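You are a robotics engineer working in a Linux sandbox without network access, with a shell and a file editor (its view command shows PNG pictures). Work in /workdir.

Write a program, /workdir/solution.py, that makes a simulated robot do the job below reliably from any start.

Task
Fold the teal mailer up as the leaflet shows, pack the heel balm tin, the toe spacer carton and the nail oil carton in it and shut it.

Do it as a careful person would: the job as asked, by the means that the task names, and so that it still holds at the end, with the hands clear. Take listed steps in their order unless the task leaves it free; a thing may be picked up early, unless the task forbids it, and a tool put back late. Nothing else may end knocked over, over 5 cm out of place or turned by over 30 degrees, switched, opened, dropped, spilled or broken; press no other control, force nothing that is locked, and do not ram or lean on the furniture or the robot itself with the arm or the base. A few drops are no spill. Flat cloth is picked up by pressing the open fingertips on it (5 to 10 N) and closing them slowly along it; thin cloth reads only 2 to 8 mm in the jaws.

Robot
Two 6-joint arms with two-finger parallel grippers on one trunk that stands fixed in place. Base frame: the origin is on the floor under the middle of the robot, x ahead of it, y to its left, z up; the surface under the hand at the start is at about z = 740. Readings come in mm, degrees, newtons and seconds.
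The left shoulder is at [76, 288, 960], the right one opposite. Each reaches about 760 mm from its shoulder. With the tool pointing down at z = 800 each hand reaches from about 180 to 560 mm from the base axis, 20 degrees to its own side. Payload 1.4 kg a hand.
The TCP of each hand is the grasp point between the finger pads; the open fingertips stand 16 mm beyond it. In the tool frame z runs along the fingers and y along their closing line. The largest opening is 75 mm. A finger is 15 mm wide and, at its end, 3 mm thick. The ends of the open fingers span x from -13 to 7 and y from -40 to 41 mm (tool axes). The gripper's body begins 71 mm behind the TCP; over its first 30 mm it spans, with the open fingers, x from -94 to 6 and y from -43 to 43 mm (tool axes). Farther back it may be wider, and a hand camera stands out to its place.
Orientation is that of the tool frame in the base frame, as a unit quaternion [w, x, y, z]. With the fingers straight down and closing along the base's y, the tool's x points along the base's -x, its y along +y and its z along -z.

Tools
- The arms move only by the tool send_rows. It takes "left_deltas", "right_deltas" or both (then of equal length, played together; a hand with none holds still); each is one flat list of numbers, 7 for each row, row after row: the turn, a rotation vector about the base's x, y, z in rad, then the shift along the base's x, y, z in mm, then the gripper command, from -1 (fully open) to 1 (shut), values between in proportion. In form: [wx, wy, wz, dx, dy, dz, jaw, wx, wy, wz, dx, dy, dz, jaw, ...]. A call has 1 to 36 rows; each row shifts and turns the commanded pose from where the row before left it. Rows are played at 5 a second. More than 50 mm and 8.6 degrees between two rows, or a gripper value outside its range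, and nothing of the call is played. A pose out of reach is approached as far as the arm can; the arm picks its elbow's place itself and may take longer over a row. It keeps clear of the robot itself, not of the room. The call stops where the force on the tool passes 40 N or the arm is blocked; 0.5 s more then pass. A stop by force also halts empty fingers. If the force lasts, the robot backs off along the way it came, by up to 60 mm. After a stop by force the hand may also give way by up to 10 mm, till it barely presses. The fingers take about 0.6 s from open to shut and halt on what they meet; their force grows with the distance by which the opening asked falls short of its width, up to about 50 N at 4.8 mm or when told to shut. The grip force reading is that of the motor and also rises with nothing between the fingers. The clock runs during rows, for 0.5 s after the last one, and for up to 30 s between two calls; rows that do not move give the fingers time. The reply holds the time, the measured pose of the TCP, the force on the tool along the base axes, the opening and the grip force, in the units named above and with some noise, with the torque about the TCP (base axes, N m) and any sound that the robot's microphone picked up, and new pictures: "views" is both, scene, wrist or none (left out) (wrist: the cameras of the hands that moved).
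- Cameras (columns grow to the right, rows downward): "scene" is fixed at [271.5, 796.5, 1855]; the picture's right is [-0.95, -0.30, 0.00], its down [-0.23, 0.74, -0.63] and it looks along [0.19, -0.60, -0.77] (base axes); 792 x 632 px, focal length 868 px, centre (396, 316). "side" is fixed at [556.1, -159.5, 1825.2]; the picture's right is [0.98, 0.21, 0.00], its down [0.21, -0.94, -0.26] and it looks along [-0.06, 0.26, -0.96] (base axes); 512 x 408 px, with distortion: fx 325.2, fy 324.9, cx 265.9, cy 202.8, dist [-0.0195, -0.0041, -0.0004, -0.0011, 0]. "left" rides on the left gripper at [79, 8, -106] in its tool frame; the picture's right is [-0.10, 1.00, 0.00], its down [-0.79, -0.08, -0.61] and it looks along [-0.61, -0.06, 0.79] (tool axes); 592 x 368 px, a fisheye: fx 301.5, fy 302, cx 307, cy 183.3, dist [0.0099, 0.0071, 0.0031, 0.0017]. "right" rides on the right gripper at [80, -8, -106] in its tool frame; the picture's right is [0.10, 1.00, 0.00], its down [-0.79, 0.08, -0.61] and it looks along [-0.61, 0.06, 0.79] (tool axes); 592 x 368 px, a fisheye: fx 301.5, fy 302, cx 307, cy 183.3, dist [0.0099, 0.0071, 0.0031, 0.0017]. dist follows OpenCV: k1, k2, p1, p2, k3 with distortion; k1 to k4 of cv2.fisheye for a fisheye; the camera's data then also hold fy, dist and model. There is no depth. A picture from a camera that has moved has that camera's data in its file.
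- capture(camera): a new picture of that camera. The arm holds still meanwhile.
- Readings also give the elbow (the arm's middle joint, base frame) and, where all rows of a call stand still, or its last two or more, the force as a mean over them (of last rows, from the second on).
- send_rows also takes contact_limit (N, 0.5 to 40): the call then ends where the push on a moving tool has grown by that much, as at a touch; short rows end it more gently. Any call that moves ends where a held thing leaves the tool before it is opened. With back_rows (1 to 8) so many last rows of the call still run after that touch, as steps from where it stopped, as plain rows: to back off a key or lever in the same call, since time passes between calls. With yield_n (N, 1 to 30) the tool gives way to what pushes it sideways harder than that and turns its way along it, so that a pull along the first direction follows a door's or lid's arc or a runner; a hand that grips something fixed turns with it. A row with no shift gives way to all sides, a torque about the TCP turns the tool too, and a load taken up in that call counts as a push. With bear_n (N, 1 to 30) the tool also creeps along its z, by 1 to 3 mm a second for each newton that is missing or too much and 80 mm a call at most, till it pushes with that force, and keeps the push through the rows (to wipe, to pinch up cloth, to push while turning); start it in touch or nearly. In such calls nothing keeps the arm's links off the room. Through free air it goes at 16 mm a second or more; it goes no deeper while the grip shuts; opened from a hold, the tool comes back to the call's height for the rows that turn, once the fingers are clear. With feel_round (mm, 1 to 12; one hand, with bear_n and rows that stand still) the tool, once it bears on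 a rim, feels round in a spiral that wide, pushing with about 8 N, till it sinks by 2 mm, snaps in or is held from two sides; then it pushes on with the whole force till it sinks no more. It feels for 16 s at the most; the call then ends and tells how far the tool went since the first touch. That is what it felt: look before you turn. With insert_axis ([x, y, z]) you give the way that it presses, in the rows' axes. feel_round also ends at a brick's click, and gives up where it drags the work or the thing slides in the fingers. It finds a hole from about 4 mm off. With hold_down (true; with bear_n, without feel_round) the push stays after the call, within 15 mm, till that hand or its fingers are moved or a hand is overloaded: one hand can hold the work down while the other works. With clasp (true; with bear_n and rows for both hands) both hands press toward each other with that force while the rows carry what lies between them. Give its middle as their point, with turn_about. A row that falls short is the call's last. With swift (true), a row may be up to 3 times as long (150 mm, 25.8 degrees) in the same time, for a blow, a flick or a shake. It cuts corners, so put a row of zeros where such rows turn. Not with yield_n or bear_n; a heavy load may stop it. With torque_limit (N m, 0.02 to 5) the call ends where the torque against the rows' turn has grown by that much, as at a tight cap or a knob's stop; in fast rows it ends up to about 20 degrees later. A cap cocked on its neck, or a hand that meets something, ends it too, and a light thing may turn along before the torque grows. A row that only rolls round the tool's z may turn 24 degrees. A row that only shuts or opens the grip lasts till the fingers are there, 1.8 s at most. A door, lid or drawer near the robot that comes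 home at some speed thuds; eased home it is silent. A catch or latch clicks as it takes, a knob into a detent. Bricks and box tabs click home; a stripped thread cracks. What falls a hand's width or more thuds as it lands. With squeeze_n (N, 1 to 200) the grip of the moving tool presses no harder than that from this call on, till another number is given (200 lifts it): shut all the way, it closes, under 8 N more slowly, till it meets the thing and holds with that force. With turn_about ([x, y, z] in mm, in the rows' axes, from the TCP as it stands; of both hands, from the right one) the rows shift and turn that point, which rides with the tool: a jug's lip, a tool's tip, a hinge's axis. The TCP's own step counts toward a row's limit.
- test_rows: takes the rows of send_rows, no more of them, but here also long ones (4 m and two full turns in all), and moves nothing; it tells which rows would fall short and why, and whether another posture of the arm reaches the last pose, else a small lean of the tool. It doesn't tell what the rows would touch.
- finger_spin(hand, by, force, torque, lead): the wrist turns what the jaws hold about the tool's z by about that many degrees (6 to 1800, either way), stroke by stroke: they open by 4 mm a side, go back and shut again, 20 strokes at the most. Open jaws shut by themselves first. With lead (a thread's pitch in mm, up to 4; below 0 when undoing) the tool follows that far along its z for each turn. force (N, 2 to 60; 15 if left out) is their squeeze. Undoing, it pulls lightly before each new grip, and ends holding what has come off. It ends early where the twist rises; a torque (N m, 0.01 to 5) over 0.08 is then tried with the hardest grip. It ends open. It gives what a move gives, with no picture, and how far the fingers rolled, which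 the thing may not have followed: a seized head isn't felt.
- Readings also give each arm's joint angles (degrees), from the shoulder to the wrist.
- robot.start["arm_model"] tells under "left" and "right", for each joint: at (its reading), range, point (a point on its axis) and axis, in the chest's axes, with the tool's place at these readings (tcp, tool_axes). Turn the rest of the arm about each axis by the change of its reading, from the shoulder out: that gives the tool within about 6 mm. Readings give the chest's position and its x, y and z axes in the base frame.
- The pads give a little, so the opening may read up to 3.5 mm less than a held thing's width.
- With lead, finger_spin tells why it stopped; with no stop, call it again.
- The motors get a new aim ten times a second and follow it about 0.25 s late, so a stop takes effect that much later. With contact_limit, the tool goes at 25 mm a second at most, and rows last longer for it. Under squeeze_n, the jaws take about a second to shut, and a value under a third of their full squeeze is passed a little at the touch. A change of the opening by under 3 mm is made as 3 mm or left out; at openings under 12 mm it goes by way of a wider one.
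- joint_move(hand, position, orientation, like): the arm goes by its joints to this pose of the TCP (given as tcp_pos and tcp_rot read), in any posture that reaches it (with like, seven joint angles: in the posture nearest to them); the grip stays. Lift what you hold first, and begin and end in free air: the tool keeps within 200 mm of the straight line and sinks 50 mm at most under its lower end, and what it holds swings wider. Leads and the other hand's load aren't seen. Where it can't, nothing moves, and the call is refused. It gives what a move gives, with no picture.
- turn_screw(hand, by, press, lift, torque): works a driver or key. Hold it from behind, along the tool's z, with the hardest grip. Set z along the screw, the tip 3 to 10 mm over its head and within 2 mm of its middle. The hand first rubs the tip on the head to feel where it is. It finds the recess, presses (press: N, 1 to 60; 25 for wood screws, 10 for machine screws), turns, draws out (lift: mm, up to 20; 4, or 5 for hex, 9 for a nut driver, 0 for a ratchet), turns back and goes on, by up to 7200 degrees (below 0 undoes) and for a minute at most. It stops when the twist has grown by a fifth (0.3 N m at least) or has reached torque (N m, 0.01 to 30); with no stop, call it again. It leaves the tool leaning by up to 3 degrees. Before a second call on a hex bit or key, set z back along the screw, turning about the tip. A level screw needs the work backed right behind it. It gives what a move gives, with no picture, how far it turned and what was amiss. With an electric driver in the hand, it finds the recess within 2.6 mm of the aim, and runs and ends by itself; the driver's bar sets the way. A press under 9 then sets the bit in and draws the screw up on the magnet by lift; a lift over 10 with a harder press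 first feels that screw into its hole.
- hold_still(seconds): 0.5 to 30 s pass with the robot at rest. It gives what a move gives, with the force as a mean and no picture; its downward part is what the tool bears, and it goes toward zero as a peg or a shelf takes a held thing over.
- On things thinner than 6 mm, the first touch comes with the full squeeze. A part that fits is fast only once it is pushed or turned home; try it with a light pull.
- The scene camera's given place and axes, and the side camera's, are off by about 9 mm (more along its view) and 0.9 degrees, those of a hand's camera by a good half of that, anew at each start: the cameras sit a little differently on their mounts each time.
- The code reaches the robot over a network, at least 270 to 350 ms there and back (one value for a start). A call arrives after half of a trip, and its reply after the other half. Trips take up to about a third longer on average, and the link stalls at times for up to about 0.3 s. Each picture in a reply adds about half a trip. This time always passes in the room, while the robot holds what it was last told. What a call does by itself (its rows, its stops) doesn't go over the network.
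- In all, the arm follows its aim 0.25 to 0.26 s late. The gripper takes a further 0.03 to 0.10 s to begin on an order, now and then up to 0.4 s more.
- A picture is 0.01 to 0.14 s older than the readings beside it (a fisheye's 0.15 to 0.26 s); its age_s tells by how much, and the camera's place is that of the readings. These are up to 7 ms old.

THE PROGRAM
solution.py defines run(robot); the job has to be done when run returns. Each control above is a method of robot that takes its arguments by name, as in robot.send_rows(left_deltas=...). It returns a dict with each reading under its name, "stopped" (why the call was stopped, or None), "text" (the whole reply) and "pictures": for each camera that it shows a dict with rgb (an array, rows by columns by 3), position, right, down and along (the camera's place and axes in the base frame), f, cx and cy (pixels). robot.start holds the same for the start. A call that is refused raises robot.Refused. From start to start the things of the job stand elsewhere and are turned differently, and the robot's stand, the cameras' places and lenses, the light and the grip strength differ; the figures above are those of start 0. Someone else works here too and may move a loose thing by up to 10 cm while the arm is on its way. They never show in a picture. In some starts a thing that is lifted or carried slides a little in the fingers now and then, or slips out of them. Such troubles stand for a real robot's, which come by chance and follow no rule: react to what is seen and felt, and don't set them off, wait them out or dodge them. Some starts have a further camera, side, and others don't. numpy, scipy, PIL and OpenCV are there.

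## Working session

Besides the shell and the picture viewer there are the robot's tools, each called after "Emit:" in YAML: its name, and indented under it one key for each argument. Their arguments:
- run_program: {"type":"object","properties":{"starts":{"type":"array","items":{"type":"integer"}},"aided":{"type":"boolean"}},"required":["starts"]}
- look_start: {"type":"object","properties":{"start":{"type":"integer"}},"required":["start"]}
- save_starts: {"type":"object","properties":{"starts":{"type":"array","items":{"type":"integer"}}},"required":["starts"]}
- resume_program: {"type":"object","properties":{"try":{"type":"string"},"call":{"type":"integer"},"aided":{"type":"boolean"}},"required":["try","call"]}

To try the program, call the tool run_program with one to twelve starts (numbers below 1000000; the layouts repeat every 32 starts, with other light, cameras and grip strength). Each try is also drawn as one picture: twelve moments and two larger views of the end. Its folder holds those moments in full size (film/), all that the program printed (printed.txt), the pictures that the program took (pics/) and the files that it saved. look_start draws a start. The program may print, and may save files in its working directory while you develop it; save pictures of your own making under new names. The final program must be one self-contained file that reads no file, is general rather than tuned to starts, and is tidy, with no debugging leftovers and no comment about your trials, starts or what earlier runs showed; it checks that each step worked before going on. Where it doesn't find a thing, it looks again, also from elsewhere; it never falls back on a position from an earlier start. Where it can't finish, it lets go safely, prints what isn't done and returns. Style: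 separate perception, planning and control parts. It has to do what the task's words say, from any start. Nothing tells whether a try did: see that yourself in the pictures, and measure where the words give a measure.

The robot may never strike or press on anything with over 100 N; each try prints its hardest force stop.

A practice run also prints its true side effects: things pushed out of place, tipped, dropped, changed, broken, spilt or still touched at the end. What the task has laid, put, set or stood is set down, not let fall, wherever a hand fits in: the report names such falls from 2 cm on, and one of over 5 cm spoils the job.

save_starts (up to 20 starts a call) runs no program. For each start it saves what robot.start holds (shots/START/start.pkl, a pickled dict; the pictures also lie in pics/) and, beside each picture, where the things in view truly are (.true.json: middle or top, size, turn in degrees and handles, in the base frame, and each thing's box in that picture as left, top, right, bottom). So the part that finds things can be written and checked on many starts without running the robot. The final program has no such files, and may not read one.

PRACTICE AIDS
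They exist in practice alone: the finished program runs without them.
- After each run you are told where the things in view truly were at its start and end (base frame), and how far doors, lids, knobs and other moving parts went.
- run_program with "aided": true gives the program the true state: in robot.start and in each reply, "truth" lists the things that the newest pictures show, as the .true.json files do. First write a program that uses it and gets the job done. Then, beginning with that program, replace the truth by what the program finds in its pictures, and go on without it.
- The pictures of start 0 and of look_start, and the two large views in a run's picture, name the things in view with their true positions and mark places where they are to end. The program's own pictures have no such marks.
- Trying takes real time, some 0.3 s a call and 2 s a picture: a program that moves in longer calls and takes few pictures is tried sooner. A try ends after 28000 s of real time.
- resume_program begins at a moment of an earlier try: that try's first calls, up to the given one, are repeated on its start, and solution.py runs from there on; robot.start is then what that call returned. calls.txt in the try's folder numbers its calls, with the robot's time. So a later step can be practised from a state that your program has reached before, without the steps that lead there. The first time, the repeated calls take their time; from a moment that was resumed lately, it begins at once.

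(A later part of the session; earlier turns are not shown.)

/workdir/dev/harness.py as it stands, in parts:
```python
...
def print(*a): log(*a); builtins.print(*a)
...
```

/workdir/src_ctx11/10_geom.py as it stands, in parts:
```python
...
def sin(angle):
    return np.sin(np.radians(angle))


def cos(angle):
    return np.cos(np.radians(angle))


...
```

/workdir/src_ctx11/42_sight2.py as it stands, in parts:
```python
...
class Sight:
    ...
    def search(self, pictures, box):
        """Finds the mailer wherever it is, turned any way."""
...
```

```bash
cd /workdir && cat dev/harness.py && cat dev/rl.py
```

```text
# ---- dev harness (appended to src) ----
import pickle, os, time, traceback, copy
np.set_printoptions(precision=1,suppress=True,linewidth=200)
TRUTH_NAME={'front':'front wall','back':'back wall','lid':'lid','tuck':'tuck'}
for _f in ('left','right'):
    TRUTH_NAME.update({f'{_f} front ear':f'{_f} front ear',f'{_f} back ear':f'{_f} back ear',f'{_f} outer':f'{_f} outer wall',f'{_f} top':f'{_f} wall top',f'{_f} inner':f'{_f} inner wall',f'{_f} wing':f'{_f} lid wing'})
SHORT={n:''.join(w[0] for w in n.split()).upper() if ' ' in n else n[:2] for n in INDEX}
def truth_of(things):
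    T={}
    for t in things: T.setdefault(t['name'],t)
    ang={n:T['teal mailer '+k]['now'] for n,k in TRUTH_NAME.items() if 'teal mailer '+k in T and 'now' in T['teal mailer '+k]}
    for k in T:
        if k.startswith('teal mailer tuck'): ang['tuck']=T[k]['now']
    place=None
    if 'teal mailer' in T:
        m=T['teal mailer']; A=[(0,0)];B=[m['centre'][:2]]
        for k,uv in (('front wall',(-61.5,0)),('back wall',(61.5,0)),('left outer wall',(0,103)),('right outer wall',(0,-103))):
            if 'teal mailer '+k in T: A.append(uv);B.append(T['teal mailer '+k]['pivot'][:2])
        A=np.array(A,float);B=np.array(B,float); yaw=m['yaw']+90.
        if len(A)>=4:
            a=A-A.mean(0);b=B-B.mean(0); y2=np.degrees(np.arctan2((a[:,0]*b[:,1]-a[:,1]*b[:,0]).sum(),(a*b).sum()))
            yaw=yaw+np.clip(wrap(y2-yaw),-.5,.5)
        c=B.mean(0)-rz(yaw)[:2,:2]@A.mean(0); place=vec(*c,wrap(yaw))
    return place,ang,T
DIG=0; THR=3
def fmt(ang,all=False): return ' '.join(f'{SHORT[n]}={a:.{DIG}f}' for n,a in ang.items() if all or abs(a)>1.5)

import io, builtins
LOG=[]
def log(*a): LOG.append(' '.join(map(str,a)))
def print(*a): log(*a); builtins.print(*a)
def ints(v): return '['+' '.join(f'{x:.0f}' for x in v)+']'
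class Recorder:
    def __init__(s,robot,first): s.robot=robot; s.start=robot.start; s.calls=first; s.log=[]; s.Refused=robot.Refused; s.truth=[]
    def __getattr__(s,name):
        f=getattr(s.robot,name)
        def g(*a,**k):
            r=f(*a,**k); s.calls+=1
            s.log.append((s.calls,name,k,{x:y for x,y in r.items() if x!='pictures'},list(r.get('pictures',{}))))
            extra=[l for l in r.get('text','').split('\n') if not re.match(r'(time_s|left_|right_|chest|right joints|left joints)',l)]
            if any(extra) and name in('send_rows','hold_still'): log('   TEXT',s.calls,str(extra)[:230])
            if r.get('pictures'): s.truth=list(r.get('truth',[]))+s.truth
            return r
        return g
class DevHands(Hands):
    def note(s,hand,tag):
        T,o=frame_of(s.box.place)
        log(f'      ~{s.robot.calls} {tag} {hand[0]} at',ints(s.here(hand)[0]),'short',ints(s.shortfall(hand)@T),'w',s.reading[hand+'_width'])
    def move(s,hand,*ways,**k):
        snap=SNAP.get(CUR[0])
        if snap and SPLIT and len(ways)>1:
            for w in ways: s.move(hand,w,**k)
            return
        try: super().move(hand,*ways,**k)
        finally: s.note(hand,'move')
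        if snap: s.photograph(*snap); s.compare('peek')
    def travel(s,hand,goal):
        try: super().travel(hand,goal)
        finally: s.note(hand,'travel')
    def photograph(s,*c): s.robot.truth=[]; return super().photograph(*c)
    def compare(s,tag,before=None):
        place,ang,T=truth_of(s.robot.truth); b=s.box
        if place is None: return log(f'   [{s.robot.calls}] {tag}',ints(b.place),' '.join(f'{SHORT[n]}={b[n]:.0f}' for n in INDEX if before is None or abs(b[n]-before[INDEX[n]])>4))
        e=b.place-place; e[2]=wrap(e[2]); tilt=T['teal mailer'].get('tilt'); last=s.__dict__.setdefault('lastT',{})
        log(f'   [{s.robot.calls}] {tag}',ints(place),'err',ints(e),' '.join(f'{SHORT[n]}={a:.0f}({b[n]-a:+.0f})' for n,a in ang.items() if abs(a-last.get(n,0))>THR or (abs(b[n]-a)>6 and tag!='peek')),f'TILT {tilt}' if tilt else '')
        last.update({n:a for n,a in ang.items() if abs(a-last.get(n,0))>THR})
    def observe(s,*hands):
        before=s.sight.mean[ANGLES].copy(); exp=s.box.place.copy(); pre=_dumps(({k:v for k,v in s.sight.__dict__.items() if k!='fit'},s.box,s.touched,{k:v for k,v in s.reading.items() if k not in('pictures','truth')}))
        seen=s.seen=super().observe(*hands); LOOKS[s.robot.calls]=pre; d=s.box.place-exp
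        s.compare('look '+''.join(h[0] for h in hands)+f' {s.sight.fit.agreement:.2f}'+('' if seen else ' UNSEEN')+(' moved'+ints(d) if np.abs(d).max()>6 else ''),before); return seen
    def item_err(s,item,tag):
        T=truth_of(s.robot.truth)[2].get(item.name)
        log(f'   [{s.robot.calls}] {tag} {item.name[:4]}',ints(item.place),f'top {item.top:.0f} q {LASTQ[0]:.2f}',*(['true',ints(T['centre']),T['yaw'],'tilt',T.get('tilt')] if T else []))
    def look_at(s,item):
        try: super().look_at(item)
        finally: s.item_err(item,'look_at')
LASTQ=[0]; _find_thing=find_thing
def find_thing(*a,**k):
    r=_find_thing(*a,**k); LASTQ[0]=r[1]; return r
class Enough(Exception): pass
class DevJob(Job):
    def mark(s):
        m=s.m; MARKS[m.robot.calls]=_dumps(s)
    def steps(s):
        for name,done,advance in super().steps():
            def go(name=name,advance=advance):
                s.mark()
                if STOP and name.startswith(STOP): raise Enough()
                s.count[name]+=1
                if s.count[name]>MAXTRY: raise Enough()
                if not s.m.__dict__.get('seen',True): raise Enough()
                log(f'# {name} @{s.m.robot.calls} t={s.m.reading["time_s"]:.0f} real={time.time()-T0:.0f}'); advance()
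            yield name,done,go
    def spot(s,item,*a,**k):
        r=super().spot(item,*a,**k); s.m.item_err(item,f'spot {r}'); return r
    def find_board(s,*a):
        super().find_board(*a); T=truth_of(s.m.robot.truth)[2].get('order board'); log(f'   board',ints(s.board.place),f'q {LASTQ[0]:.2f}',*([ints(T['centre']),T['yaw']] if T else []))
    def attempt(s,move,options,least):
        c,room=tune(s.m,move,options); r=Rehearsal(s.m); move(r,**c); M=r.margins(); i=M.min(0).argmin()
        log(f' = {move.__name__} {COLS[i]}={room:.0f}@{M[:,i].argmin()}/{len(M)}{"" if room>=least else " REFUSED"}',' '.join(f'{k}={v:.0f}' if not isinstance(v,str) else v for k,v in c.items() if isinstance(v,(float,int,str,np.floating)))[:110],ints(c['route'][-1]) if len(c.get('route',())) else '')
        CUR[0]=move.__name__
        try:
            if room>=least: move(s.m,**c)
        finally: CUR[0]=None
        return room>=least
COLS=['Lik','Lbox','Ltab','Lblk','Ltrunk','Rik','Rbox','Rtab','Rblk','Rtrunk','arms']
MARKS={}; LOOKS={}; CUR=[None]; SNAP={}; SPLIT=False; STOP=None; MAXTRY=7; T0=time.time(); RESUME=None
def _dumps(o):
    import sys,types
    mod=sys.modules.setdefault('solmod',types.ModuleType('solmod'))
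    for k,v in list(globals().items()):
        if isinstance(v,(type,types.FunctionType)) and getattr(v,'__module__',None) in (globals().get('__name__'),'solmod','builtins',None) and getattr(v,'__qualname__','')==k:
            v.__module__='solmod'; setattr(mod,k,v)
    return pickle.dumps(o)
DevHands.__getstate__=lambda s:{**{k:v for k,v in s.__dict__.items() if k not in('robot','pictures')},'reading':{k:v for k,v in s.reading.items() if k not in('pictures','truth')}}
Sight.__getstate__=lambda s:{k:v for k,v in s.__dict__.items() if k!='fit'}
def run(robot):
    global T0; T0=time.time(); LOG.clear(); MARKS.clear(); LOOKS.clear()
    rec=Recorder(robot,RESUME[1] if RESUME else 0); job=None
    try:
        if RESUME:
            d=[x for x in os.listdir('/workdir/runs') if x.startswith(RESUME[0])][0]; _dumps(0)
            MARKS.update({k:v for k,v in pickle.load(open(f'/workdir/runs/{d}/marks.pkl','rb')).items() if k<=RESUME[1]})
            job=pickle.loads(MARKS[RESUME[1]]); job.m.robot=rec; job.count.clear(); job.m.observe(*SIDE)
            if 'prepare' in globals(): prepare(job)
        else:
            m=DevHands(rec,Sight()); m.first_look(); job=DevJob(m)
        print('UNDONE',job.work()[:1])
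    except Enough: print('stopped')
    except Exception: print(traceback.format_exc()[-900:])
    finally:
        print('wall',time.strftime('%H:%M:%S',time.gmtime(T0)),time.strftime('%H:%M:%S',time.gmtime()),'calls',rec.calls,'time',job and job.m.reading['time_s'],'real',round(time.time()-T0))
        for n,o in (('marks',MARKS),('looks',LOOKS),('log',rec.log)): pickle.dump(o,open(n+'.pkl','wb'))
        open('trace.txt','w').write('\n'.join(LOG)+'\n')
"""load a run: R=Run('041:3'); R.reading(call); R.state(call) -> (sight mean, box) valid at that call"""
import os; os.environ['OPENBLAS_NUM_THREADS']='1'
import glob,sys
exec(''.join(open(f).read()+'\n' for f in sorted(glob.glob('/workdir/src/[0-8]*.py'))+['/workdir/dev/harness.py']))
print=builtins.print; _dumps(0)
class Run:
    def __init__(s,n):
        s.d=glob.glob('/workdir/runs/'+(n.replace(':','_start') if ':' in n else n+'*'))[0]
        s.log={e[0]:e for e in pickle.load(open(s.d+'/log.pkl','rb'))}; s.looks=pickle.load(open(s.d+'/looks.pkl','rb'))
    def reading(s,c): return s.log[c][3]
    def state(s,c):
        k=min(k for k in s.looks if k>c); d=pickle.loads(s.looks[k])[0]; return d['mean']
    def tool(s,c,hand):
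        """estimated TCP and axes in the mailer's frame as last seen"""
        st=s.state(c); q=inverse(hand,*tool_pose(s.reading(c),hand))[0]+joint_offsets(st,hand); *_,p,R=forward(hand,q); T,o=frame_of(st[PLACE]); return (p-o)@T,T.T@R
    def pictures(s,c):
        """pictures of the captures that end at call c"""
        import json
        files=sorted(glob.glob(s.d+'/pics/*.png')); caps=[k for k in sorted(s.log) if s.log[k][4]]; files=dict(zip(caps,files[len(files)-len(caps):])); out=[]
        while c in files:
            P=json.load(open(files[c][:-4]+'.json')); P['rgb']=cv2.imread(files[c])[...,::-1].copy(); cam=s.log[c][4][0]; out.insert(0,(cam,P)); c-=1
            if cam=='scene': break
        return out
```

```bash
cd /workdir && cat > dev/packs.py <<'EOF'
import sys,re,glob,numpy as np
def nums(s): return np.array([float(x) for x in s.split()])
def rot(a): a=np.radians(a); return np.array([[np.cos(a),-np.sin(a)],[np.sin(a),np.cos(a)]])
for run in sys.argv[1:]:
  for d in sorted(glob.glob(f'runs/{run}_start*')):
    L=[l for l in open(d+'/trace.txt') if not l.startswith('      ~') and 'TEXT' not in l]
    box=err=None; cur=None
    for l in L:
        m=re.search(r'look \w+ [\d.]+ (?:moved\[[^]]*\] )?\[([^]]*)\] err \[([^]]*)\]',l)
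        if m: box,err=nums(m[1]),nums(m[2])
        if l.startswith(' = pack') or l.startswith(' = put_in'):
            cur={k:float(v) for k,v in re.findall(r'(\w+)=(-?[\d.]+)',l)}; cur['room']=l.split()[2]
        m=re.search(r'spot True (\w+) +\[([^]]*)\] top (\d+) q ([\d.]+) true \[([^]]*)\] (-?[\d.]+)',l)
        if m and cur and int(m[3])<23:
            t=nums(m[5]); e=nums(m[2]); rel=(t[:2]-box[:2])@rot(box[2]); eb=box+err; erel=(e[:2]-eb[:2])@rot(eb[2])
            print(d[5:],m[1],'cmd u',cur['u'],'v',cur.get('v',np.nan)+cur['shift'],'lean',cur.get('lean'),cur['more_lean'],'flip',cur.get('flip'),'| true',rel.round(),'yaw',round((float(m[6])-box[2]+90)%180-90),'| seen',erel.round(),round((e[2]-eb[2]+90)%180-90),'du',round(rel[0]-cur['u']),cur['room']); cur=None
EOF
python3 dev/packs.py 052 053
```

```text
052_start8 toe cmd u -8.0 v -53.0 lean 29.0 2.0 flip 180.0 | true [ -9. -50.] yaw 0 | seen [ -8. -47.] -1 du -1 Rbox=7@17/22
052_start8 nail cmd u -5.0 v 53.0 lean 38.0 -4.0 flip 0.0 | true [-10.  54.] yaw 0 | seen [-9. 54.] 1 du -5 Rbox=9@17/22
052_start8 heel cmd u -4.0 v 6.0 lean 37.0 -4.0 flip 210.0 | true [-5.  3.] yaw 25 | seen [-5.  3.] 0 du -1 Rblk=-8@17/22
053_start1 toe cmd u -4.0 v -52.0 lean 31.0 -4.0 flip 180.0 | true [ -6. -52.] yaw 0 | seen [ -3. -48.] -3 du -2 Rbox=7@17/22
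053_start1 nail cmd u -4.0 v 53.0 lean 38.0 -5.0 flip 180.0 | true [-2. 51.] yaw 2 | seen [ 1. 50.] 0 du 2 Rbox=9@17/22
053_start1 heel cmd u -3.0 v 4.0 lean 22.0 -4.0 flip 90.0 | true [-1.  5.] yaw -63 | seen [-1.  4.] 16 du 2 Rbox=9@17/22
053_start2 toe cmd u -4.0 v -52.0 lean 34.0 -4.0 flip 180.0 | true [ -8. -54.] yaw -1 | seen [ -7. -51.] -4 du -4 Rbox=7@17/22
053_start2 nail cmd u -4.0 v 54.0 lean 32.0 -3.0 flip 0.0 | true [-6. 54.] yaw 1 | seen [-2. 54.] -1 du -2 Lik=11@0/22
053_start2 heel cmd u -2.0 v 4.0 lean 22.0 -3.0 flip 330.0 | true [-7.  5.] yaw 45 | seen [-9.  5.] -39 du -5 Rbox=9@17/22
053_start22 toe cmd u -4.0 v -53.0 lean 43.0 -4.0 flip 180.0 | true [ -1. -53.] yaw -1 | seen [  1. -52.] -4 du 3 Rblk=2@3/22
053_start22 nail cmd u -3.0 v 52.0 lean 39.0 -4.0 flip 180.0 | true [-1. 52.] yaw 4 | seen [ 1. 51.] 3 du 2 Rbox=11@17/22
053_start22 heel cmd u 1.0 v 2.0 lean 49.0 -11.0 flip 240.0 | true [6. 6.] yaw 87 | seen [5. 4.] 20 du 5 Rik=-1@0/23
053_start3 toe cmd u -4.0 v -52.0 lean 30.0 -4.0 flip 0.0 | true [ -6. -55.] yaw 1 | seen [  2. -55.] 3 du -2 Rbox=6@17/22
053_start3 nail cmd u -4.0 v 52.0 lean 35.0 -4.0 flip 0.0 | true [-14.  52.] yaw 2 | seen [-12.  52.] 1 du -10 Lik=11@0/22
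053_start3 heel cmd u -3.0 v 1.0 lean 18.0 1.0 flip 240.0 | true [-4.  2.] yaw -65 | seen [-5.  0.] 12 du -1 Rbox=8@17/22
053_start4 toe cmd u -4.0 v -52.0 lean 25.0 1.0 flip 0.0 | true [ -9. -56.] yaw 0 | seen [ -7. -55.] 5 du -5 Rblk=6@3/22
053_start4 nail cmd u -9.0 v 53.0 lean 17.0 4.0 flip 0.0 | true [-17.  57.] yaw -3 | seen [-14.  57.] -3 du -8 Rbox=4@17/22
053_start4 heel cmd u -2.0 v 4.0 lean 23.0 -3.0 flip 240.0 | true [-2.  8.] yaw -37 | seen [-3.  8.] 32 du 0 Rbox=9@18/23
053_start6 toe cmd u -7.0 v -52.0 lean 15.0 6.0 flip 180.0 | true [-15. -52.] yaw -3 | seen [-14. -50.] -3 du -8 Rbox=1@17/22
053_start6 nail cmd u -8.0 v 51.0 lean None -2.0 flip None | true [-11.  47.] yaw 2 | seen [-10.  47.] 3 du -3 Rbox=11@6/11
053_start6 heel cmd u -2.0 v 2.0 lean 22.0 -3.0 flip 120.0 | true [-4.  5.] yaw 73 | seen [-4.  5.] 10 du -2 Rbox=8@17/22
053_start7 toe cmd u -4.0 v -53.0 lean 35.0 -4.0 flip 0.0 | true [ -6. -54.] yaw 0 | seen [ -3. -54.] 1 du -2 Rbox=5@17/22
053_start7 nail cmd u -4.0 v 53.0 lean 38.0 -4.0 flip 0.0 | true [-3. 53.] yaw 2 | seen [-0. 51.] 0 du 1 Rbox=10@17/22
053_start7 heel cmd u -1.0 v 2.0 lean 20.0 -4.0 flip 150.0 | true [-8.  5.] yaw -89 | seen [-8.  4.] 3 du -7 Rbox=6@17/22
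053_start9 toe cmd u -7.0 v -52.0 lean 23.0 1.0 flip 0.0 | true [ -5. -57.] yaw 0 | seen [ -6. -59.] 0 du 2 Rbox=7@17/22
053_start9 nail cmd u -4.0 v 53.0 lean 38.0 -4.0 flip 180.0 | true [-15.  54.] yaw 2 | seen [-14.  52.] 2 du -11 Rbox=10@17/22
053_start9 heel cmd u -1.0 v 0.0 lean 22.0 -4.0 flip 330.0 | true [-9.  3.] yaw 13 | seen [-10.   4.] -24 du -8 Rbox=8@17/22
```

```bash
cd /workdir && for s in 1 4 9; do grep -n -B14 -A8 'forearm' runs/053_start$s/trace.txt | grep -v 'TEXT [0-9]* \[.*stops so far[^]]*\]$' | cut -c1-260 | head -40; echo; done
```

```text
50- = lift_lid Lbox=13@13/21 lean=0 azimuth=185 push=8 
51-      ~51 travel l at [244 111 30] short [2 -4 2] w 44.9
52-   [53] look l 0.94 [414 148 88] err [-0 -2 -1] fr=46(-1) 
53-      ~54 move l at [230 110 1] short [-2 -3 -1] w 45.5
54-      ~55 move l at [221 110 55] short [-4 -2 1] w 44.9
55-      ~56 move l at [235 111 95] short [-0 0 -0] w 44.9
56-      ~57 travel l at [209 99 271] short [1 -1 -0] w 44.9
57-   [60] look lr 0.96 [414 148 88] err [-1 -1 -1] ba=17(+1) 
58-# fold up the back wall @60 t=145 real=319
59- = set_back_wall Lik=11@0/28 first_lean=18 last_lean=10 first_along=52 last_along=50 last_tilt=30 angle=155 
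60-      ~61 travel l at [325 52 49] short [-1 0 1] w 0.0
61-   [63] look l 0.79 [414 148 88] err [-1 0 -1]  
62-      ~64 move l at [7 50 28] short [-0 -6 -11] w 0.0
63-      ~65 move l at [7 50 28] short [4 -6 -0] w 0.0
64:   TEXT 66 ['the right forearm leant on something, up to 15 N']
65-      ~66 move l at [116 51 117] short [1 -1 2] w 0.0
66:   TEXT 67 ['the right forearm leant on something, up to 14 N']
67-      ~67 travel l at [208 99 271] short [1 1 1] w 0.0
68:   TEXT 68 ['the right forearm leant on something, up to 17 N']
69-      ~68 move r at [-23 20 11] short [-21 13 -4] w 0.0
70:   TEXT 69 ['the right forearm leant on something, up to 11 N']
71-      ~69 move r at [-44 41 106] short [-1 -2 3] w 0.0
72-      ~70 travel r at [-514 60 271] short [-1 -2 -0] w 0.0
73-   [73] look lr 0.94 moved[-14 48 22] [398 201 109] err [1 -4 -1] fr=59(-3) ba=89(-6) li=-12(+8) LBE=-34(+1) RBE=-34(+2) 
74-# fold up the back wall @73 t=176 real=386
75- = carry Rik=12@0/25 lean=10 along=0 tilt=13 left camera=1 [415 120 89]
76-      ~74 travel l at [-114 -0 68] short [3 -1 2] w 46.6
77-   [76] look l 0.94 [398 201 109] err [1 -4 -1]  
78-      ~77 move l at [-85 0 11] short [-6 -2 -3] w 2.0
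--
83-      ~82 move l at [-70 -0 85] short [-1 -1 2] w 42.9
84-      ~83 travel l at [240 93 271] short [2 -2 2] w 42.9
85-   [86] look lr 0.94 moved[2 7 0] [417 134 90] err [0 -7 -1] ba=81(-3) 
86-# fold up the back wall @86 t=206 real=442
87- = pin_for_lid Rbox=10@2/7 u=-21 v=27 lean_u=-40 lean_v=11 camera=81 
88-      ~87 travel r at [-21 27 38] short [-1 -2 3] w 0.0
89-   [89] look r 0.88 [417 133 90] err [-1 -6 -1] fr=74(+0) 
90-      ~90 move r at [-21 27 3] short [3 -8 2] w 0.0
91-      ~91 move r at [-21 27 3] short [4 -7 4] w 0.0
92- = set_back_wall Rbox=9@9/18 first_lean=16 last_lean=10 first_along=50 last_along=50 last_tilt=35 angle=158 

51-      ~51 travel l at [244 111 30] short [-2 1 4] w 45.1
52-   [53] look l 0.93 [434 130 89] err [-9 16 2] fr=45(-1) 
53-      ~54 move l at [230 110 1] short [-2 -1 -1] w 45.8
54-      ~55 move l at [221 110 55] short [-4 0 -1] w 45.1
55-      ~56 move l at [235 111 95] short [-0 4 -1] w 45.1
56-      ~57 travel l at [217 95 271] short [0 1 -4] w 45.1
57-   [60] look lr 0.97 [434 130 89] err [-9 16 2] ba=17(+0) 
58-# fold up the back wall @60 t=141 real=291
59- = set_back_wall Rbox=13@19/28 first_lean=16 last_lean=10 first_along=50 last_along=50 last_tilt=30 angle=155 
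60-      ~62 travel l at [326 50 45] short [-6 4 2] w 0.0
61-   [64] look l 0.83 [434 130 89] err [-9 16 2]  
62-      ~65 move l at [7 50 28] short [-1 -12 -9] w 0.0
63-      ~66 move l at [7 50 28] short [1 -12 -5] w 0.0
64-      ~67 move l at [7 50 28] short [4 -12 1] w 0.0
65:   TEXT 68 ['the right forearm leant on something, up to 13 N']
66-      ~68 move l at [116 50 117] short [1 -3 2] w 0.0
67:   TEXT 69 ['the right forearm leant on something, up to 13 N']
68-      ~69 travel l at [216 96 271] short [5 -3 1] w 0.0
70-      ~70 move r at [3 -9 18] short [0 0 0] w 0.0
71:fold up the back wall: the right arm was stopped: stopped in row 5 (right hand): the arm was blocked (forearm on something outside); the commanded pose is now the measured one
73-      ~71 move r at [-14 6 83] short [8 -5 8] w 0.0
76-      ~73 travel r at [-507 106 271] short [4 -7 3] w 0.0
77-   [76] look lr 0.92 moved[1 57 13] [435 188 102] err [-9 15 2] fr=59(-14) ba=85(-4) li=-12(+6) LBE=-34(+2) RBE=-34(+1) 
78-# fold up the back wall @76 t=176 real=365
79- = carry Rik=11@0/25 lean=10 along=0 tilt=13 left camera=1 [415 120 89]
--
135-      ~114 travel r at [-21 27 38] short [-4 -10 3] w 0.0
136-   [116] look r 0.97 [421 93 87] err [-6 15 2]  
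138-      ~117 move r at [-21 27 3] short [5 -9 4] w 0.0
140-      ~118 move r at [-21 27 3] short [7 -7 6] w 0.0
141- = set_back_wall Rbox=9@9/18 first_lean=15 last_lean=11 first_along=50 last_along=50 last_tilt=36 angle=158 
143-      ~119 travel l at [163 50 119] short [0 -1 -2] w 0.0
144-   [121] look l 0.90 [421 93 87] err [-7 16 2] fr=43(+21) 
146-      ~122 move l at [6 50 25] short [-1 -8 -1] w 0.0
148-      ~123 move l at [6 50 25] short [-1 -7 0] w 0.0
150-      ~124 move l at [116 50 117] short [-1 1 1] w 0.0
152-      ~125 travel l at [251 91 271] short [0 -1 0] w 0.0
154-      ~126 move r at [-0 -5 11] short [0 0 0] w 0.0
155:fold up the back wall: the right arm was stopped: stopped in row 5 (right hand): the arm was blocked (forearm on something outside); the commanded pose is now the measured one
157-      ~127 move r at [-16 10 76] short [9 -9 7] w 0.0

52-      ~53 travel l at [244 111 30] short [2 -1 0] w 45.6
53-   [55] look l 0.95 [418 142 89] err [3 -3 -1] fr=47(-0) 
54-      ~56 move l at [230 110 1] short [3 -6 2] w 46.2
55-      ~57 move l at [221 110 55] short [1 -3 2] w 45.6
56-      ~58 move l at [235 111 95] short [1 2 -1] w 45.6
57-      ~59 travel l at [219 101 271] short [0 -0 -1] w 45.6
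58-   [62] look lr 0.96 [418 143 89] err [2 -3 -1] ba=17(+0) 
59-# fold up the back wall @62 t=139 real=289
60- = set_back_wall Lik=13@0/28 first_lean=16 last_lean=10 first_along=50 last_along=50 last_tilt=30 angle=155 
61-      ~63 travel l at [326 50 45] short [-4 2 3] w 0.0
62-   [65] look l 0.89 [418 143 89] err [3 -3 -1]  
63-      ~66 move l at [7 50 28] short [-1 -10 -10] w 0.0
64-      ~67 move l at [7 50 28] short [1 -10 -6] w 0.0
65-      ~68 move l at [7 50 28] short [3 -11 0] w 0.0
66:   TEXT 69 ['the right forearm leant on something, up to 14 N']
67-      ~69 move l at [116 50 117] short [1 -3 -1] w 0.0
68:   TEXT 70 ['the right forearm leant on something, up to 14 N']
69:   TEXT 71 ['the right forearm leant on something, up to 14 N']
70-      ~71 travel l at [219 101 271] short [2 -4 3] w 0.0
71:   TEXT 72 ['the right forearm leant on something, up to 15 N']
72-      ~72 move r at [-22 22 10] short [-13 16 -3] w 0.0
73:   TEXT 73 ['the right forearm leant on something, up to 9 N']
74-      ~73 move r at [-44 43 105] short [-1 3 1] w 0.0
75-      ~74 travel r at [-504 79 271] short [1 0 -3] w 0.0
76-   [77] look lr 0.96 moved[-20 45 27] [398 189 116] err [3 -4 -1] fr=59(-0) ba=86(-6) li=-12(+8) LBE=-31(-3) RBE=-31(+3) 
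77-# fold up the back wall @77 t=173 real=367
78- = carry Rik=11@0/25 lean=10 along=0 tilt=13 left camera=1 [415 120 89]
79-      ~78 travel l at [-111 -0 70] short [3 -3 -0] w 44.3
80-   [80] look l 0.96 [398 189 116] err [4 -5 -1]  
81-      ~81 move l at [-85 -0 11] short [-5 -0 -6] w 1.9
--
86-      ~86 move l at [-70 0 85] short [-1 1 3] w 43.5
87-      ~87 travel l at [240 93 271] short [-2 2 -1] w 43.5
88-   [90] look lr 0.96 moved[-0 8 0] [411 135 91] err [4 -7 -2] ba=80(-4) 
89-# fold up the back wall @90 t=203 real=416
90- = pin_for_lid Rbox=7@2/7 u=-21 v=27 lean_u=-40 lean_v=14 camera=82 
91-      ~91 travel r at [-21 27 38] short [-0 2 -0] w 0.0
92-   [93] look r 0.90 [411 135 91] err [3 -7 -1] fr=75(+1) 
93-      ~94 move r at [-21 27 3] short [3 -4 2] w 0.0
94-      ~95 move r at [-21 27 3] short [6 -2 3] w 0.0
```

```bash
cd /workdir && sed -n 1,260p src/55_moves.py
```

```text
# ======================================================================
# Planning: the moves
# ======================================================================

NO_FORCE = np.zeros(3)


def rest_after(angle):
    """Where a crease comes to rest after it was folded this far."""
    return max(0.56 * (angle - 7.), 0.)


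def posture(lean_u, lean_v, camera):
    """Tool axes: the hand leans over the mailer by these angles, its camera toward an azimuth."""
    return rotation(vec(-lean_v, lean_u, 0.)) @ rz(camera + 180.) @ DOWN


def leaning(azimuth, lean, tilt):
    """Tool axes with the camera toward an azimuth; the hand leans that way, and tilts across it."""
    return rz(azimuth) @ rx(tilt) @ ry(lean) @ rz(180.) @ DOWN


def tip_corner(R, direction):
    """The point of the shut fingertips that leads in this direction."""
    d = direction @ R
    return vec(.5 + 6.5 * np.tanh(8. * d[0]), 3. * np.tanh(8. * d[1]), 16.)


class Fork:
    """The two fingers astride a panel's free edge, closing across its crease.

    The outer finger is the one beyond the edge.  `camera` (1 or -1) is the side
    of the hand's camera and `lean` the hand's lean along the crease, toward it.
    """

    def __init__(self, name, camera, lean, along):
        panel = PANELS[INDEX[name]]
        self.name, self.azimuth, self.camera, self.lean = name, panel.inward, camera, lean
        self.inward = heading(panel.inward)
        self.crease = panel.crease + along * panel.axis + CARD / 2 * Z
        self.length = ((panel.crease - panel.corners) @ self.inward).max()

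    def axes(self, tilt):
        """The hand leans outward, over the free edge, by tilt."""
        return (rz(self.azimuth) @ ry(-tilt) @ rx(-self.camera * self.lean)
                @ rz(180. + 90. * self.camera) @ DOWN)

    def outer(self, opening):
        return vec(.5 + 6.5 * np.tanh(self.lean / 5.), -self.camera * opening / 2, 16.)

    def inner(self, opening):
        return self.outer(-opening)

    def ray(self, angle):
        return sin(angle) * Z - cos(angle) * self.inward

    def on_panel(self, angle, radius):
        return self.crease + radius * self.ray(angle)


def press_down(m, hand, spot, R, opening, force):
    """Pins something flat to the table with the fingertips."""
    m.reach(hand, Way(spot + 35 * Z, R, tip_corner(R, -Z), opening))
    m.look(hand)
    m.move(hand, Way(spot + 6 * Z, R, step=12.), Way(spot, step=3.), Way(force=-force * Z))


@tunable(u=(-30, 30, 150), v=(-60, 0, 60), lean=(-25, 0, 25), camera=(0, 180, 360))
def drag_blank(m, hand, route, u, v, lean, camera):
    """Slides the flat blank under the open fingertips."""
    press_down(m, hand, vec(u, v, CARD), leaning(camera, lean, 0.), OPEN, 13.)
    spot, R = m.here(hand)
    ways, last = [], m.box.place
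    for place in route:
        forth = unit((place - last) * (X + Y)) @ rz(place[2])
        ways.append(Way(spot, R, force=4.5 * forth - 13 * Z, place=place, step=12.))
        last = place
    m.move(hand, *ways, still=2)
    m.move(hand, Way(force=NO_FORCE), Way(spot + 35 * Z))


@tunable(lean=(-35, 3, 35), along=(-75, -50, 75), tilt=(37, 48, 48))
def pry_up(m, hand, camera, lean, along, tilt, inset):
    """Lifts the flat front wall: one finger pins the crease, the other pinches the edge and rises."""
    name = 'front'
    fork = Fork(name, camera, lean, along)
    foot = fork.on_panel(0., -inset) + CARD / 2 * Z
    m.reach(hand, Way(foot + 35 * Z, fork.axes(3.), fork.inner(OPEN), OPEN, touch={name: ANYHOW}))
    m.look(hand)
    m.move(hand, Way(foot + 6 * Z, step=10.), Way(foot, step=2.), Way(force=-16 * Z), still=1)
    m.move(hand, Way(force=2 * fork.inward - 16 * Z, shut=True), still=5, squeeze=10.)
    m.check_grip(hand, fork.length - 15., OPEN - 2.)
    m.move(hand, Way(R=fork.axes(-4.), turn=1., force=5 * fork.inward - 25 * Z, folds={name: 7.}))
    m.move(hand, Way(rows=2), Way(R=fork.axes(-tilt), turn=1.8, folds={name: tilt}), squeeze=15.)
    rest = rest_after(tilt + 2.)
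    m.move(hand, Way(R=fork.axes(-rest), turn=5., force=-5 * Z, folds={name: rest}), Way(shut=False, rows=2),
           Way(foot + 5 * Z, force=NO_FORCE), Way(foot + 35 * Z))


def take_hold(m, hand, fork, tilt, deepest):
    """Clamps a raised panel; gives the grip's distance from the crease and the angle that the panel had."""
    name = fork.name

    def layout():
        angle = m.box[name]
        slant = min(tilt, 90. - angle)
        return angle, slant, min(deepest, fork.length * sin(angle) / cos(slant))

    def outer_at(angle):
        return fork.on_panel(angle, fork.length) - depth * fork.ray(90. - slant) - CARD / 2 * fork.inward

    def spanned(angle):
        return CARD + min(depth * np.tan(np.radians(90. - slant - angle)), fork.length * cos(angle))

    start, slant, depth = layout()
    wide = min(spanned(start) + 26., OPEN)
    m.reach(hand, Way(outer_at(start) - 12 * fork.inward + (depth + 15.) * fork.ray(90. - slant),
                      fork.axes(slant), fork.outer(wide), wide, touch=dict.fromkeys(m.box.in_line(name), ANYHOW)))
    m.look(hand)
    start, slant, depth = layout()
    wide = min(spanned(start) + 26., OPEN)
    beside = outer_at(start) - 12 * fork.inward
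    narrow = spanned(start) + 3.
    m.move(hand, Way(beside + (depth + 10.) * fork.ray(90. - slant), fork.axes(slant), fork.outer(wide), wide),
           Way(beside, step=10.), Way(outer_at(start), step=6.),
           Way(point=fork.outer(narrow), opening=narrow, rows=3), Way(shut=True, force=-2 * Z),
           still=3, squeeze=HARDEST_GRIP)
    m.move(hand, *(Way(outer_at(a), point=fork.outer(spanned(a)), opening=spanned(a), folds={name: a},
                       force=-4 * Z, step=8.) for a in np.linspace(start, 90. - slant, 4)), still=1)
    m.check_grip(hand, 0.3, 9.)
    return fork.length - depth, start


def clamped(fork, radius, angle, **more):
    """The waypoint at which the clamped panel stands at this angle."""
    return Way(fork.on_panel(angle, radius), fork.axes(90. - angle), fork.outer(0.),
               folds={fork.name: angle}, **more)


def swing_to(m, fork, radius, angle, **more):
    start = m.box[fork.name]
    count = int(abs(angle - start) / 15.) + 1
    return [clamped(fork, radius, a, **more) for a in np.linspace(start, angle, count + 1)[1:]]


def let_go(m, hand, fork, radius, tilt, rest):
    rest = m.box.locked.get(fork.name, rest)
    angle = max(rest, 90. - tilt)
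    m.move(hand, *swing_to(m, fork, radius, angle, force=-2 * Z))
    wide = min(24. + fork.length * sin(angle - rest), OPEN)
    spot = fork.on_panel(angle, radius) + 10 * fork.ray(angle + 90.)
    m.move(hand, Way(spot + 8 * Z, point=fork.inner(wide), opening=wide, shut=False, force=NO_FORCE,
                     rows=4, folds={fork.name: rest}),
           Way(spot + (fork.length - radius + 20.) * fork.ray(angle), step=15.))


@tunable(lean=(-45, 10, 45), along=(-70, 0, 70), tilt=(5, 13, 35))
def hold(m, hand, camera, lean, along, tilt, route=()):
    """Takes the mailer by its front wall, slides it along a route of places and keeps hold of it."""
    fork = Fork('front', camera, lean, along)
    radius, rest = take_hold(m, hand, fork, tilt, 46. if m.box['front'] < 60. else 36.)
    m.grips[hand] = let_go, fork, radius, tilt, max(rest, rest_after(86.))
    m.move(hand, *swing_to(m, fork, radius, max(86.5, rest), force=-4 * Z))
    slide(m, hand, route)


@tunable()
def slide(m, hand, route):
    at, R = m.here(hand)
    m.move(hand, *(Way(at, R, force=-3 * Z, place=place, step=18., turn=5.) for place in route), Way(force=-6 * Z))


def release(m, hand):
    """Ends whatever hold the hand has on the mailer."""
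    if hand in m.grips:
        how, *arguments = m.grips.pop(hand)
        how(m, hand, *arguments)


@tunable(**hold.limits)
def carry(m, hand, **how):
    hold(m, hand, **how)
    release(m, hand)


@tunable(lean=(-30, 4, 30), along=(-50, 45, 50), tilt=(20, 20, 45))
def set_front_wall(m, hand, camera, lean, along, tilt, angle):
    """Folds the front wall so far over that it springs back to upright."""
    fork = Fork('front', camera, lean, along)
    radius, _ = take_hold(m, hand, fork, tilt, 34.)
    m.move(hand, *swing_to(m, fork, radius, angle, force=-5 * Z), still=2)
    let_go(m, hand, fork, radius, tilt, rest_after(angle))


def lift_off(m, hand, distance=40.):
    at, R = m.here(hand)
    m.move(hand, Way(force=NO_FORCE), Way(at + 10 * Z, step=10.), Way(at + 10 * Z - distance * R[:, 2]))


@tunable(back=(0, 50, 60), up=(0, 20, 70))
def back_away(m, hand, back, up):
    at, R = m.here(hand)
    m.move(hand, Way(at + up * Z - back * R[:, 2], step=15.))


def fingertip_on(m, name, u, v, folds, R, force, **more):
    """The waypoint at which the shut fingertips have pushed a panel to these angles."""
    spot, normal = m.box.folded(folds).on_panel(name, u, v)
    return Way(spot - CARD / 2 * normal, R, tip_corner(R, normal), force=force * normal, folds=folds, **more)


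@tunable(u=(-25, -21, -14), v=(10, 27, 50), lean_u=(-42, -38, -30), lean_v=(-10, 12, 25), camera=(70, 80, 100))
def pin_for_lid(m, u, v, lean_u, lean_v, camera):
    """The right hand pins the base, leaning away from the lid, which will come to lie against it."""
    touch = dict.fromkeys(('front', 'lid', 'tuck', 'left wing', 'right wing'), WITH_PALM)
    press_down(m, 'right', vec(u, v, CARD), posture(-14., lean_v, camera), 0., 22.)
    m.move('right', Way(R=posture(lean_u, lean_v, camera), touch=touch, folds={'front': min(m.box['front'], 100. + lean_u)}))
    m.grips['right'] = unpin, posture(-14., lean_v, camera)
    m.imagine({'back': 155., 'lid': -43.})


def unpin(m, hand, R):
    m.move(hand, Way(R=R, force=-10 * Z))
    lift_off(m, hand, 90.)


@tunable(lean=(-25, 0, 45), azimuth=(180, 185, 200))
def lift_lid(m, lean, azimuth, push=8., angle=55.):
    """The outer finger's pad bears on the far edge of a wing and takes it up by friction."""
    fork = Fork('back', -1, lean, 0.)
    fork.azimuth = azimuth
    inward, edge, wide, tilt = heading(azimuth), vec(230., 110., 0.), 45., 8.
    m.reach('left', Way(edge - 14 * inward + 30 * Z, fork.axes(tilt), fork.outer(wide), wide, touch={'left wing': ANYHOW}))
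    m.look('left')

    def lifted(wall, push, lift):
        folds = {'back': wall, 'lid': min(.7 * wall, 4. * lift)}
        spot, normal = m.box.folded(folds).on_panel('left wing', *edge[:2])
        toward = unit(vec(HALF_DEPTH, 65., 0.) - spot)
        return Way(spot, fork.axes(tilt - .5 * (wall + folds['lid'])), force=push * toward + lift * normal,
                   folds=folds, step=12.)

    m.move('left', Way(edge - 14 * inward + 8 * Z, step=10.), Way(edge - 14 * inward + Z, force=-4 * Z, step=2.),
           Way(edge + Z, force=4 * inward - 3 * Z, rows=4), Way(force=push * inward - 2 * Z, rows=2))
    m.move('left', *(lifted(wall, push, 1.8) for wall in (3., 9., 18., 30., 42., angle)),
           lifted(.7 * angle, push, .8), lifted(rest_after(angle - 15.), 0., 0.))
    at, R = m.here('left')
    m.move('left', Way(at - 15 * inward - 40 * R[:, 2]))


@tunable(first_lean=(-25, 16, 35), last_lean=(-25, 10, 35), first_along=(10, 50, 70), last_along=(10, 50, 70),
         last_tilt=(10, 30, 45))
def set_back_wall(m, first_lean, last_lean, first_along, last_along, last_tilt, angle):
    """From behind the lid, folds the back wall so far over that it springs back to upright."""
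    def pushing(wall, moment):
        lean, along = (np.interp(wall, (45., 115.), ends) for ends in ((first_lean, last_lean), (first_along, last_along)))
        u = np.interp(wall + max(lid, 0.), (30., 55., 72., 85., 100., 120.), (280., 268., 225., 185., 150., 122.))
        R = Fork('back', -1, lean, 0.).axes(np.clip(132. - wall, last_tilt, 52.))
        return fingertip_on(m, 'lid' if u > 125. else 'back', u, along, {'back': wall, 'lid': min(112. - wall, lid)}, R,
                            moment / (u - HALF_DEPTH), step=16.)
```

```bash
cd /workdir && sed -n 260,434p src/55_moves.py
```

```text
                            moment / (u - HALF_DEPTH), step=16.)

    def aside(wall):
        return Way(pushing(wall, 0.).at + (20 * X if wall > 60. else -22 * Z))

    lid = m.box['lid']
    first = pushing(m.box['back'], 0.)
    m.reach('left', Way(first.at + 55 * X - 18 * Z, first.R, first.point, 0.,
                        touch=dict.fromkeys(('tuck', 'lid', 'back'), ANYHOW)))
    m.look('left')
    start, lid = m.box['back'], m.box['lid']
    walls = [wall for wall in (35., 50., 62., 72., 85., 100., 112., 125., 140.) if wall > start + 7.]
    m.move('left', aside(start), *(pushing(wall, 170. + 2. * wall) for wall in walls), pushing(angle, 700.), still=1)
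    m.push_home('left', m.box.on_panel('back', 122., 0.)[1], 22.)
    lid = 0.
    last = pushing(86., 0.)
    m.move('left', pushing(135., 200.), pushing(110., 80.), last,
           Way(last.at + 45 * X - 5 * Z, folds={'left back ear': -15., 'right back ear': -15.}))


def sweep_limits(first, last):
    """Limits for the first and the last posture of a sweep (two leans and the camera's azimuth)."""
    ranges = {'u': (-55, 50), 'v': (-40, 65), 'camera': (60, 300)}
    return {f'{end}_{name}': (low, usual, high) for end, posture in (('first', first), ('last', last))
            for (name, (low, high)), usual in zip(ranges.items(), posture)}


def sweep(m, side, name, spots, moment, angle, postures, giving=0., brace=0.):
    """Folds a flap about an upright crease with the shut fingertips, from one posture to another."""
    hand, start = FLANK[side], m.box[name]
    first, last = (vec(*(postures[f'{end}_{part}'] for part in ('u', 'v', 'camera'))) for end in ('first', 'last'))
    radius = abs(spots[0][1] - PANELS[INDEX[name]].crease[1])
    parent = PANELS[INDEX[name]].parent
    upright = m.box[parent]

    def pushing(a, share=1.):
        done = np.clip(a / angle, 0., 1.)
        u, v, camera = first + done * (last - first)
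        spot = spots[0] + done * (spots[1] - spots[0])
        folds = {name: a, parent: min(upright + share * giving * (cos(a) + .6), 92.)}
        return fingertip_on(m, name, *spot, folds, posture(u, side * v, side * camera),
                            share * moment / radius, step=8.)

    clear = pushing(start - 22., 0.)
    m.reach(hand, Way(clear.at - 45 * clear.R[:, 2], clear.R, clear.point, 0., touch={name: FROM_OUTSIDE}))
    m.look(hand)
    start, upright = m.box[name], m.box[parent]
    m.move(hand, Way(pushing(start - 22., 0.).at, step=15.), pushing(start, 0.),
           *(pushing(a) for a in np.linspace(start, angle, 9)[1:]), still=1, brace=brace)
    rest = rest_after(angle)
    clear = pushing(rest - 20., 0.)
    m.move(hand, pushing(angle - 25., .6), pushing(angle - 50., .3), pushing(rest, 0.), Way(clear.at, clear.R, clear.point),
           Way(clear.at - 45 * clear.R[:, 2]), brace=brace)


@tunable(**sweep_limits((-9, 50, 95), (-1, 44, 128)))
def fold_front_ear(m, side, angle, **postures):
    spot = vec(-98., side * 145.)
    sweep(m, side, FLANK[side] + ' front ear', (spot, spot), 90., angle, postures)


@tunable(**sweep_limits((7, 56, 181), (-25, 26, 266)))
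def fold_back_ear(m, side, angle, **postures):
    spots = vec(86., side * 147.), vec(98., side * 145.)
    sweep(m, side, FLANK[side] + ' back ear', spots, 90., angle, postures, giving=7.)


def tip_up(m, hand, side, angle):
    """The holding hand rolls the mailer about the lower edge of its own side."""
    at, R = m.here(hand)
    pivot, turn = -side * HALF_WIDTH * Y, rx(side * angle)
    m.move(hand, Way(pivot + turn @ (at - pivot), turn @ R, force=-6 * Z * (angle < 0.), turn=3.))


def side_panels(side):
    return [f'{FLANK[side]} {part}' for part in ('outer', 'top', 'inner', 'front ear', 'back ear')]


def note_locked(box, side):
    box.lock({'front': 90., **dict(zip(side_panels(side), (90., 87., 93., 90., 90.)))})


def on_side_wall(m, side, lean, along, wall, roll, radius, tilt, opening, force):
    """The waypoint at which the inner finger holds a side wall at an angle, rolled over by another."""
    outer, top, inner, *_ = side_panels(side)
    fork, folds = Fork(outer, -side, lean, 0.), {outer: wall, top: roll / 2, inner: roll / 2}
    spot, normal = m.box.folded(folds).on_panel(inner, along, side * (173.1 + radius))
    return Way(spot - CARD / 2 * normal, fork.axes(tilt), fork.inner(opening + 6. * (roll < 90.)), opening,
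               force=force * normal, folds=folds, step=14.)


@tunable(lean=(-10, 29, 45), along=(-35, -8, 35))
def raise_side_wall(m, side, lean, along):
    """While the other hand tips the mailer, the fingers get under a side wall and swing it up."""
    def pushing(wall, roll, radius, tilt, force):
        return on_side_wall(m, side, lean, along, wall, roll, radius, tilt, 0., force)

    hand, under = FLANK[side], vec(along, side * 212., 12.)
    first = pushing(0., 0., 40., 52., 0.)
    m.reach(hand, Way(under + vec(0., side * 50., 35.), first.R, first.point, 0.,
                      touch=dict.fromkeys(side_panels(side), ANYHOW)))
    m.look(hand)
    tip_up(m, OTHER[hand], side, 11.)
    m.move(hand, Way(under + side * 35 * Y, folds={hand + ' outer': 20.}), Way(under))
    m.move(hand, pushing(28., 5., 42., 52., 1.5))
    tip_up(m, OTHER[hand], side, -11.)
    last = pushing(rest_after(90.), 0., 42., 52., 0.)
    m.move(hand, pushing(45., 8., 42., 52., 1.7), pushing(65., 8., 38., 48., 1.8), pushing(90., 10., 30., 42., 2.5),
           pushing(65., 4., 38., 48., .8), last, Way(last.at + side * 45 * Y))


@tunable(lean=(48, 49, 51), along=(26, 36, 40), first_lean=(-10, 29, 50))
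def roll_side_wall(m, side, lean, along, first_lean):
    """Rolls a raised side wall over the ears and presses its tabs home with a sliding pinch and the palm."""
    hand = FLANK[side]
    outer, top, inner, *_ = side_panels(side)
    fork, rolled = Fork(outer, -side, lean, 0.), m.box[top] + m.box[inner]

    def pushing(wall, roll, *more):
        share = np.clip((wall + roll - 50.) / 110., 0., 1.)
        return on_side_wall(m, side, first_lean + share * (lean - first_lean), along - 40. * (1. - share),
                            wall, max(roll, rolled), *more)

    def outside():
        return pushing(m.box[outer], 0., 42., 52., 0., 0.)

    first = outside()
    m.reach(hand, Way(first.at + vec(0., side * 40., rolled / 3), first.R, first.point, 0.,
                      touch=dict.fromkeys(side_panels(side), WITH_PALM)))
    m.look(hand)
    m.move(hand, outside(), pushing(max(65., m.box[outer]), 8., 38., 48., 0., 1.), pushing(88., 10., 42., 35., 0., 2.))
    m.move(hand, pushing(92., 45., 47., 25., 60., 4.), pushing(92., 70., 47., 18., 70., 4.),
           pushing(91., 95., 47., 12., 64., 4.))

    def pinching(roll, tilt):
        way = pushing(90., roll, 47., tilt, 0., 0.)
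        way.opening = (HALF_WIDTH + CARD / 2 - side * way.at[1]) / cos(tilt) + 2.
        way.point, way.force = fork.inner(way.opening), 4. * cos(roll - 90.) * -Z - Z
        return way

    m.move(hand, pinching(115., 10.), pinching(135., 6.), pinching(155., 3.))
    seat = vec(along - (TIP - PALM)[2] * sin(lean), side * 99.8, WALL + CARD + 4.)
    m.move(hand, Way(seat - side * 6 * Y + 6 * Z, fork.axes(0.), PALM, 23., force=-Z, step=4.))
    for squeeze, push in m.until_clicks(2, ((12., 22.), (9., 28.), (15., 30.), (7., 30.))):
        m.move(hand, Way(force=-Z), Way(opening=23., shut=False, rows=2), Way(seat - side * 4 * Y + 13 * Z))
        m.move(hand, Way(seat + 13 * Z, opening=9., shut=True, folds={top: 90., inner: 90.}), still=3,
               squeeze=HARDEST_GRIP)
        m.move(hand, Way(rows=2), Way(seat, force=-push * Z), still=3, squeeze=squeeze)
    m.move(hand, Way(force=-6 * Z))
    m.move(hand, Way(opening=9., shut=True), still=2, squeeze=HARDEST_GRIP)
    note_locked(m.box, side)
    m.grips[hand] = open_and_leave,


def open_and_leave(m, hand, opening=28., distance=75.):
    m.move(hand, Way(force=NO_FORCE), Way(opening=opening, shut=False, rows=3))
    at, R = m.here(hand)
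    m.move(hand, Way(at - distance * R[:, 2]))


@tunable(lean_u=(0, 12, 45), lean_v=(10, 62, 65), camera=(60, 179, 300))
def stand_back_wall(m, side, lean_u, lean_v, camera, push):
    """Nudges the back wall on until its ears rest on the base."""
    hand, R = FLANK[side], posture(lean_u, side * lean_v, side * camera)

    def pushing(angle, force):
        return fingertip_on(m, 'back', 108., side * 88., {'back': angle}, R, force, step=8.)

    clear = pushing(m.box['back'], 0.)
    m.reach(hand, Way(clear.at + 18 * X - 40 * R[:, 2], R, clear.point, 0.,
                      touch=dict.fromkeys(('back', 'lid', hand + ' wing'), FROM_OUTSIDE)))
    m.look(hand)
    m.move(hand, Way(pushing(m.box['back'], 0.).at + 18 * X), pushing(m.box['back'], 0.), pushing(93., push), still=1)
    m.push_home(hand, -X, push + 2.)
    m.move(hand, Way(pushing(90., 0.).at + 18 * X, force=NO_FORCE), Way(clear.at + 18 * X - 40 * R[:, 2]))
```

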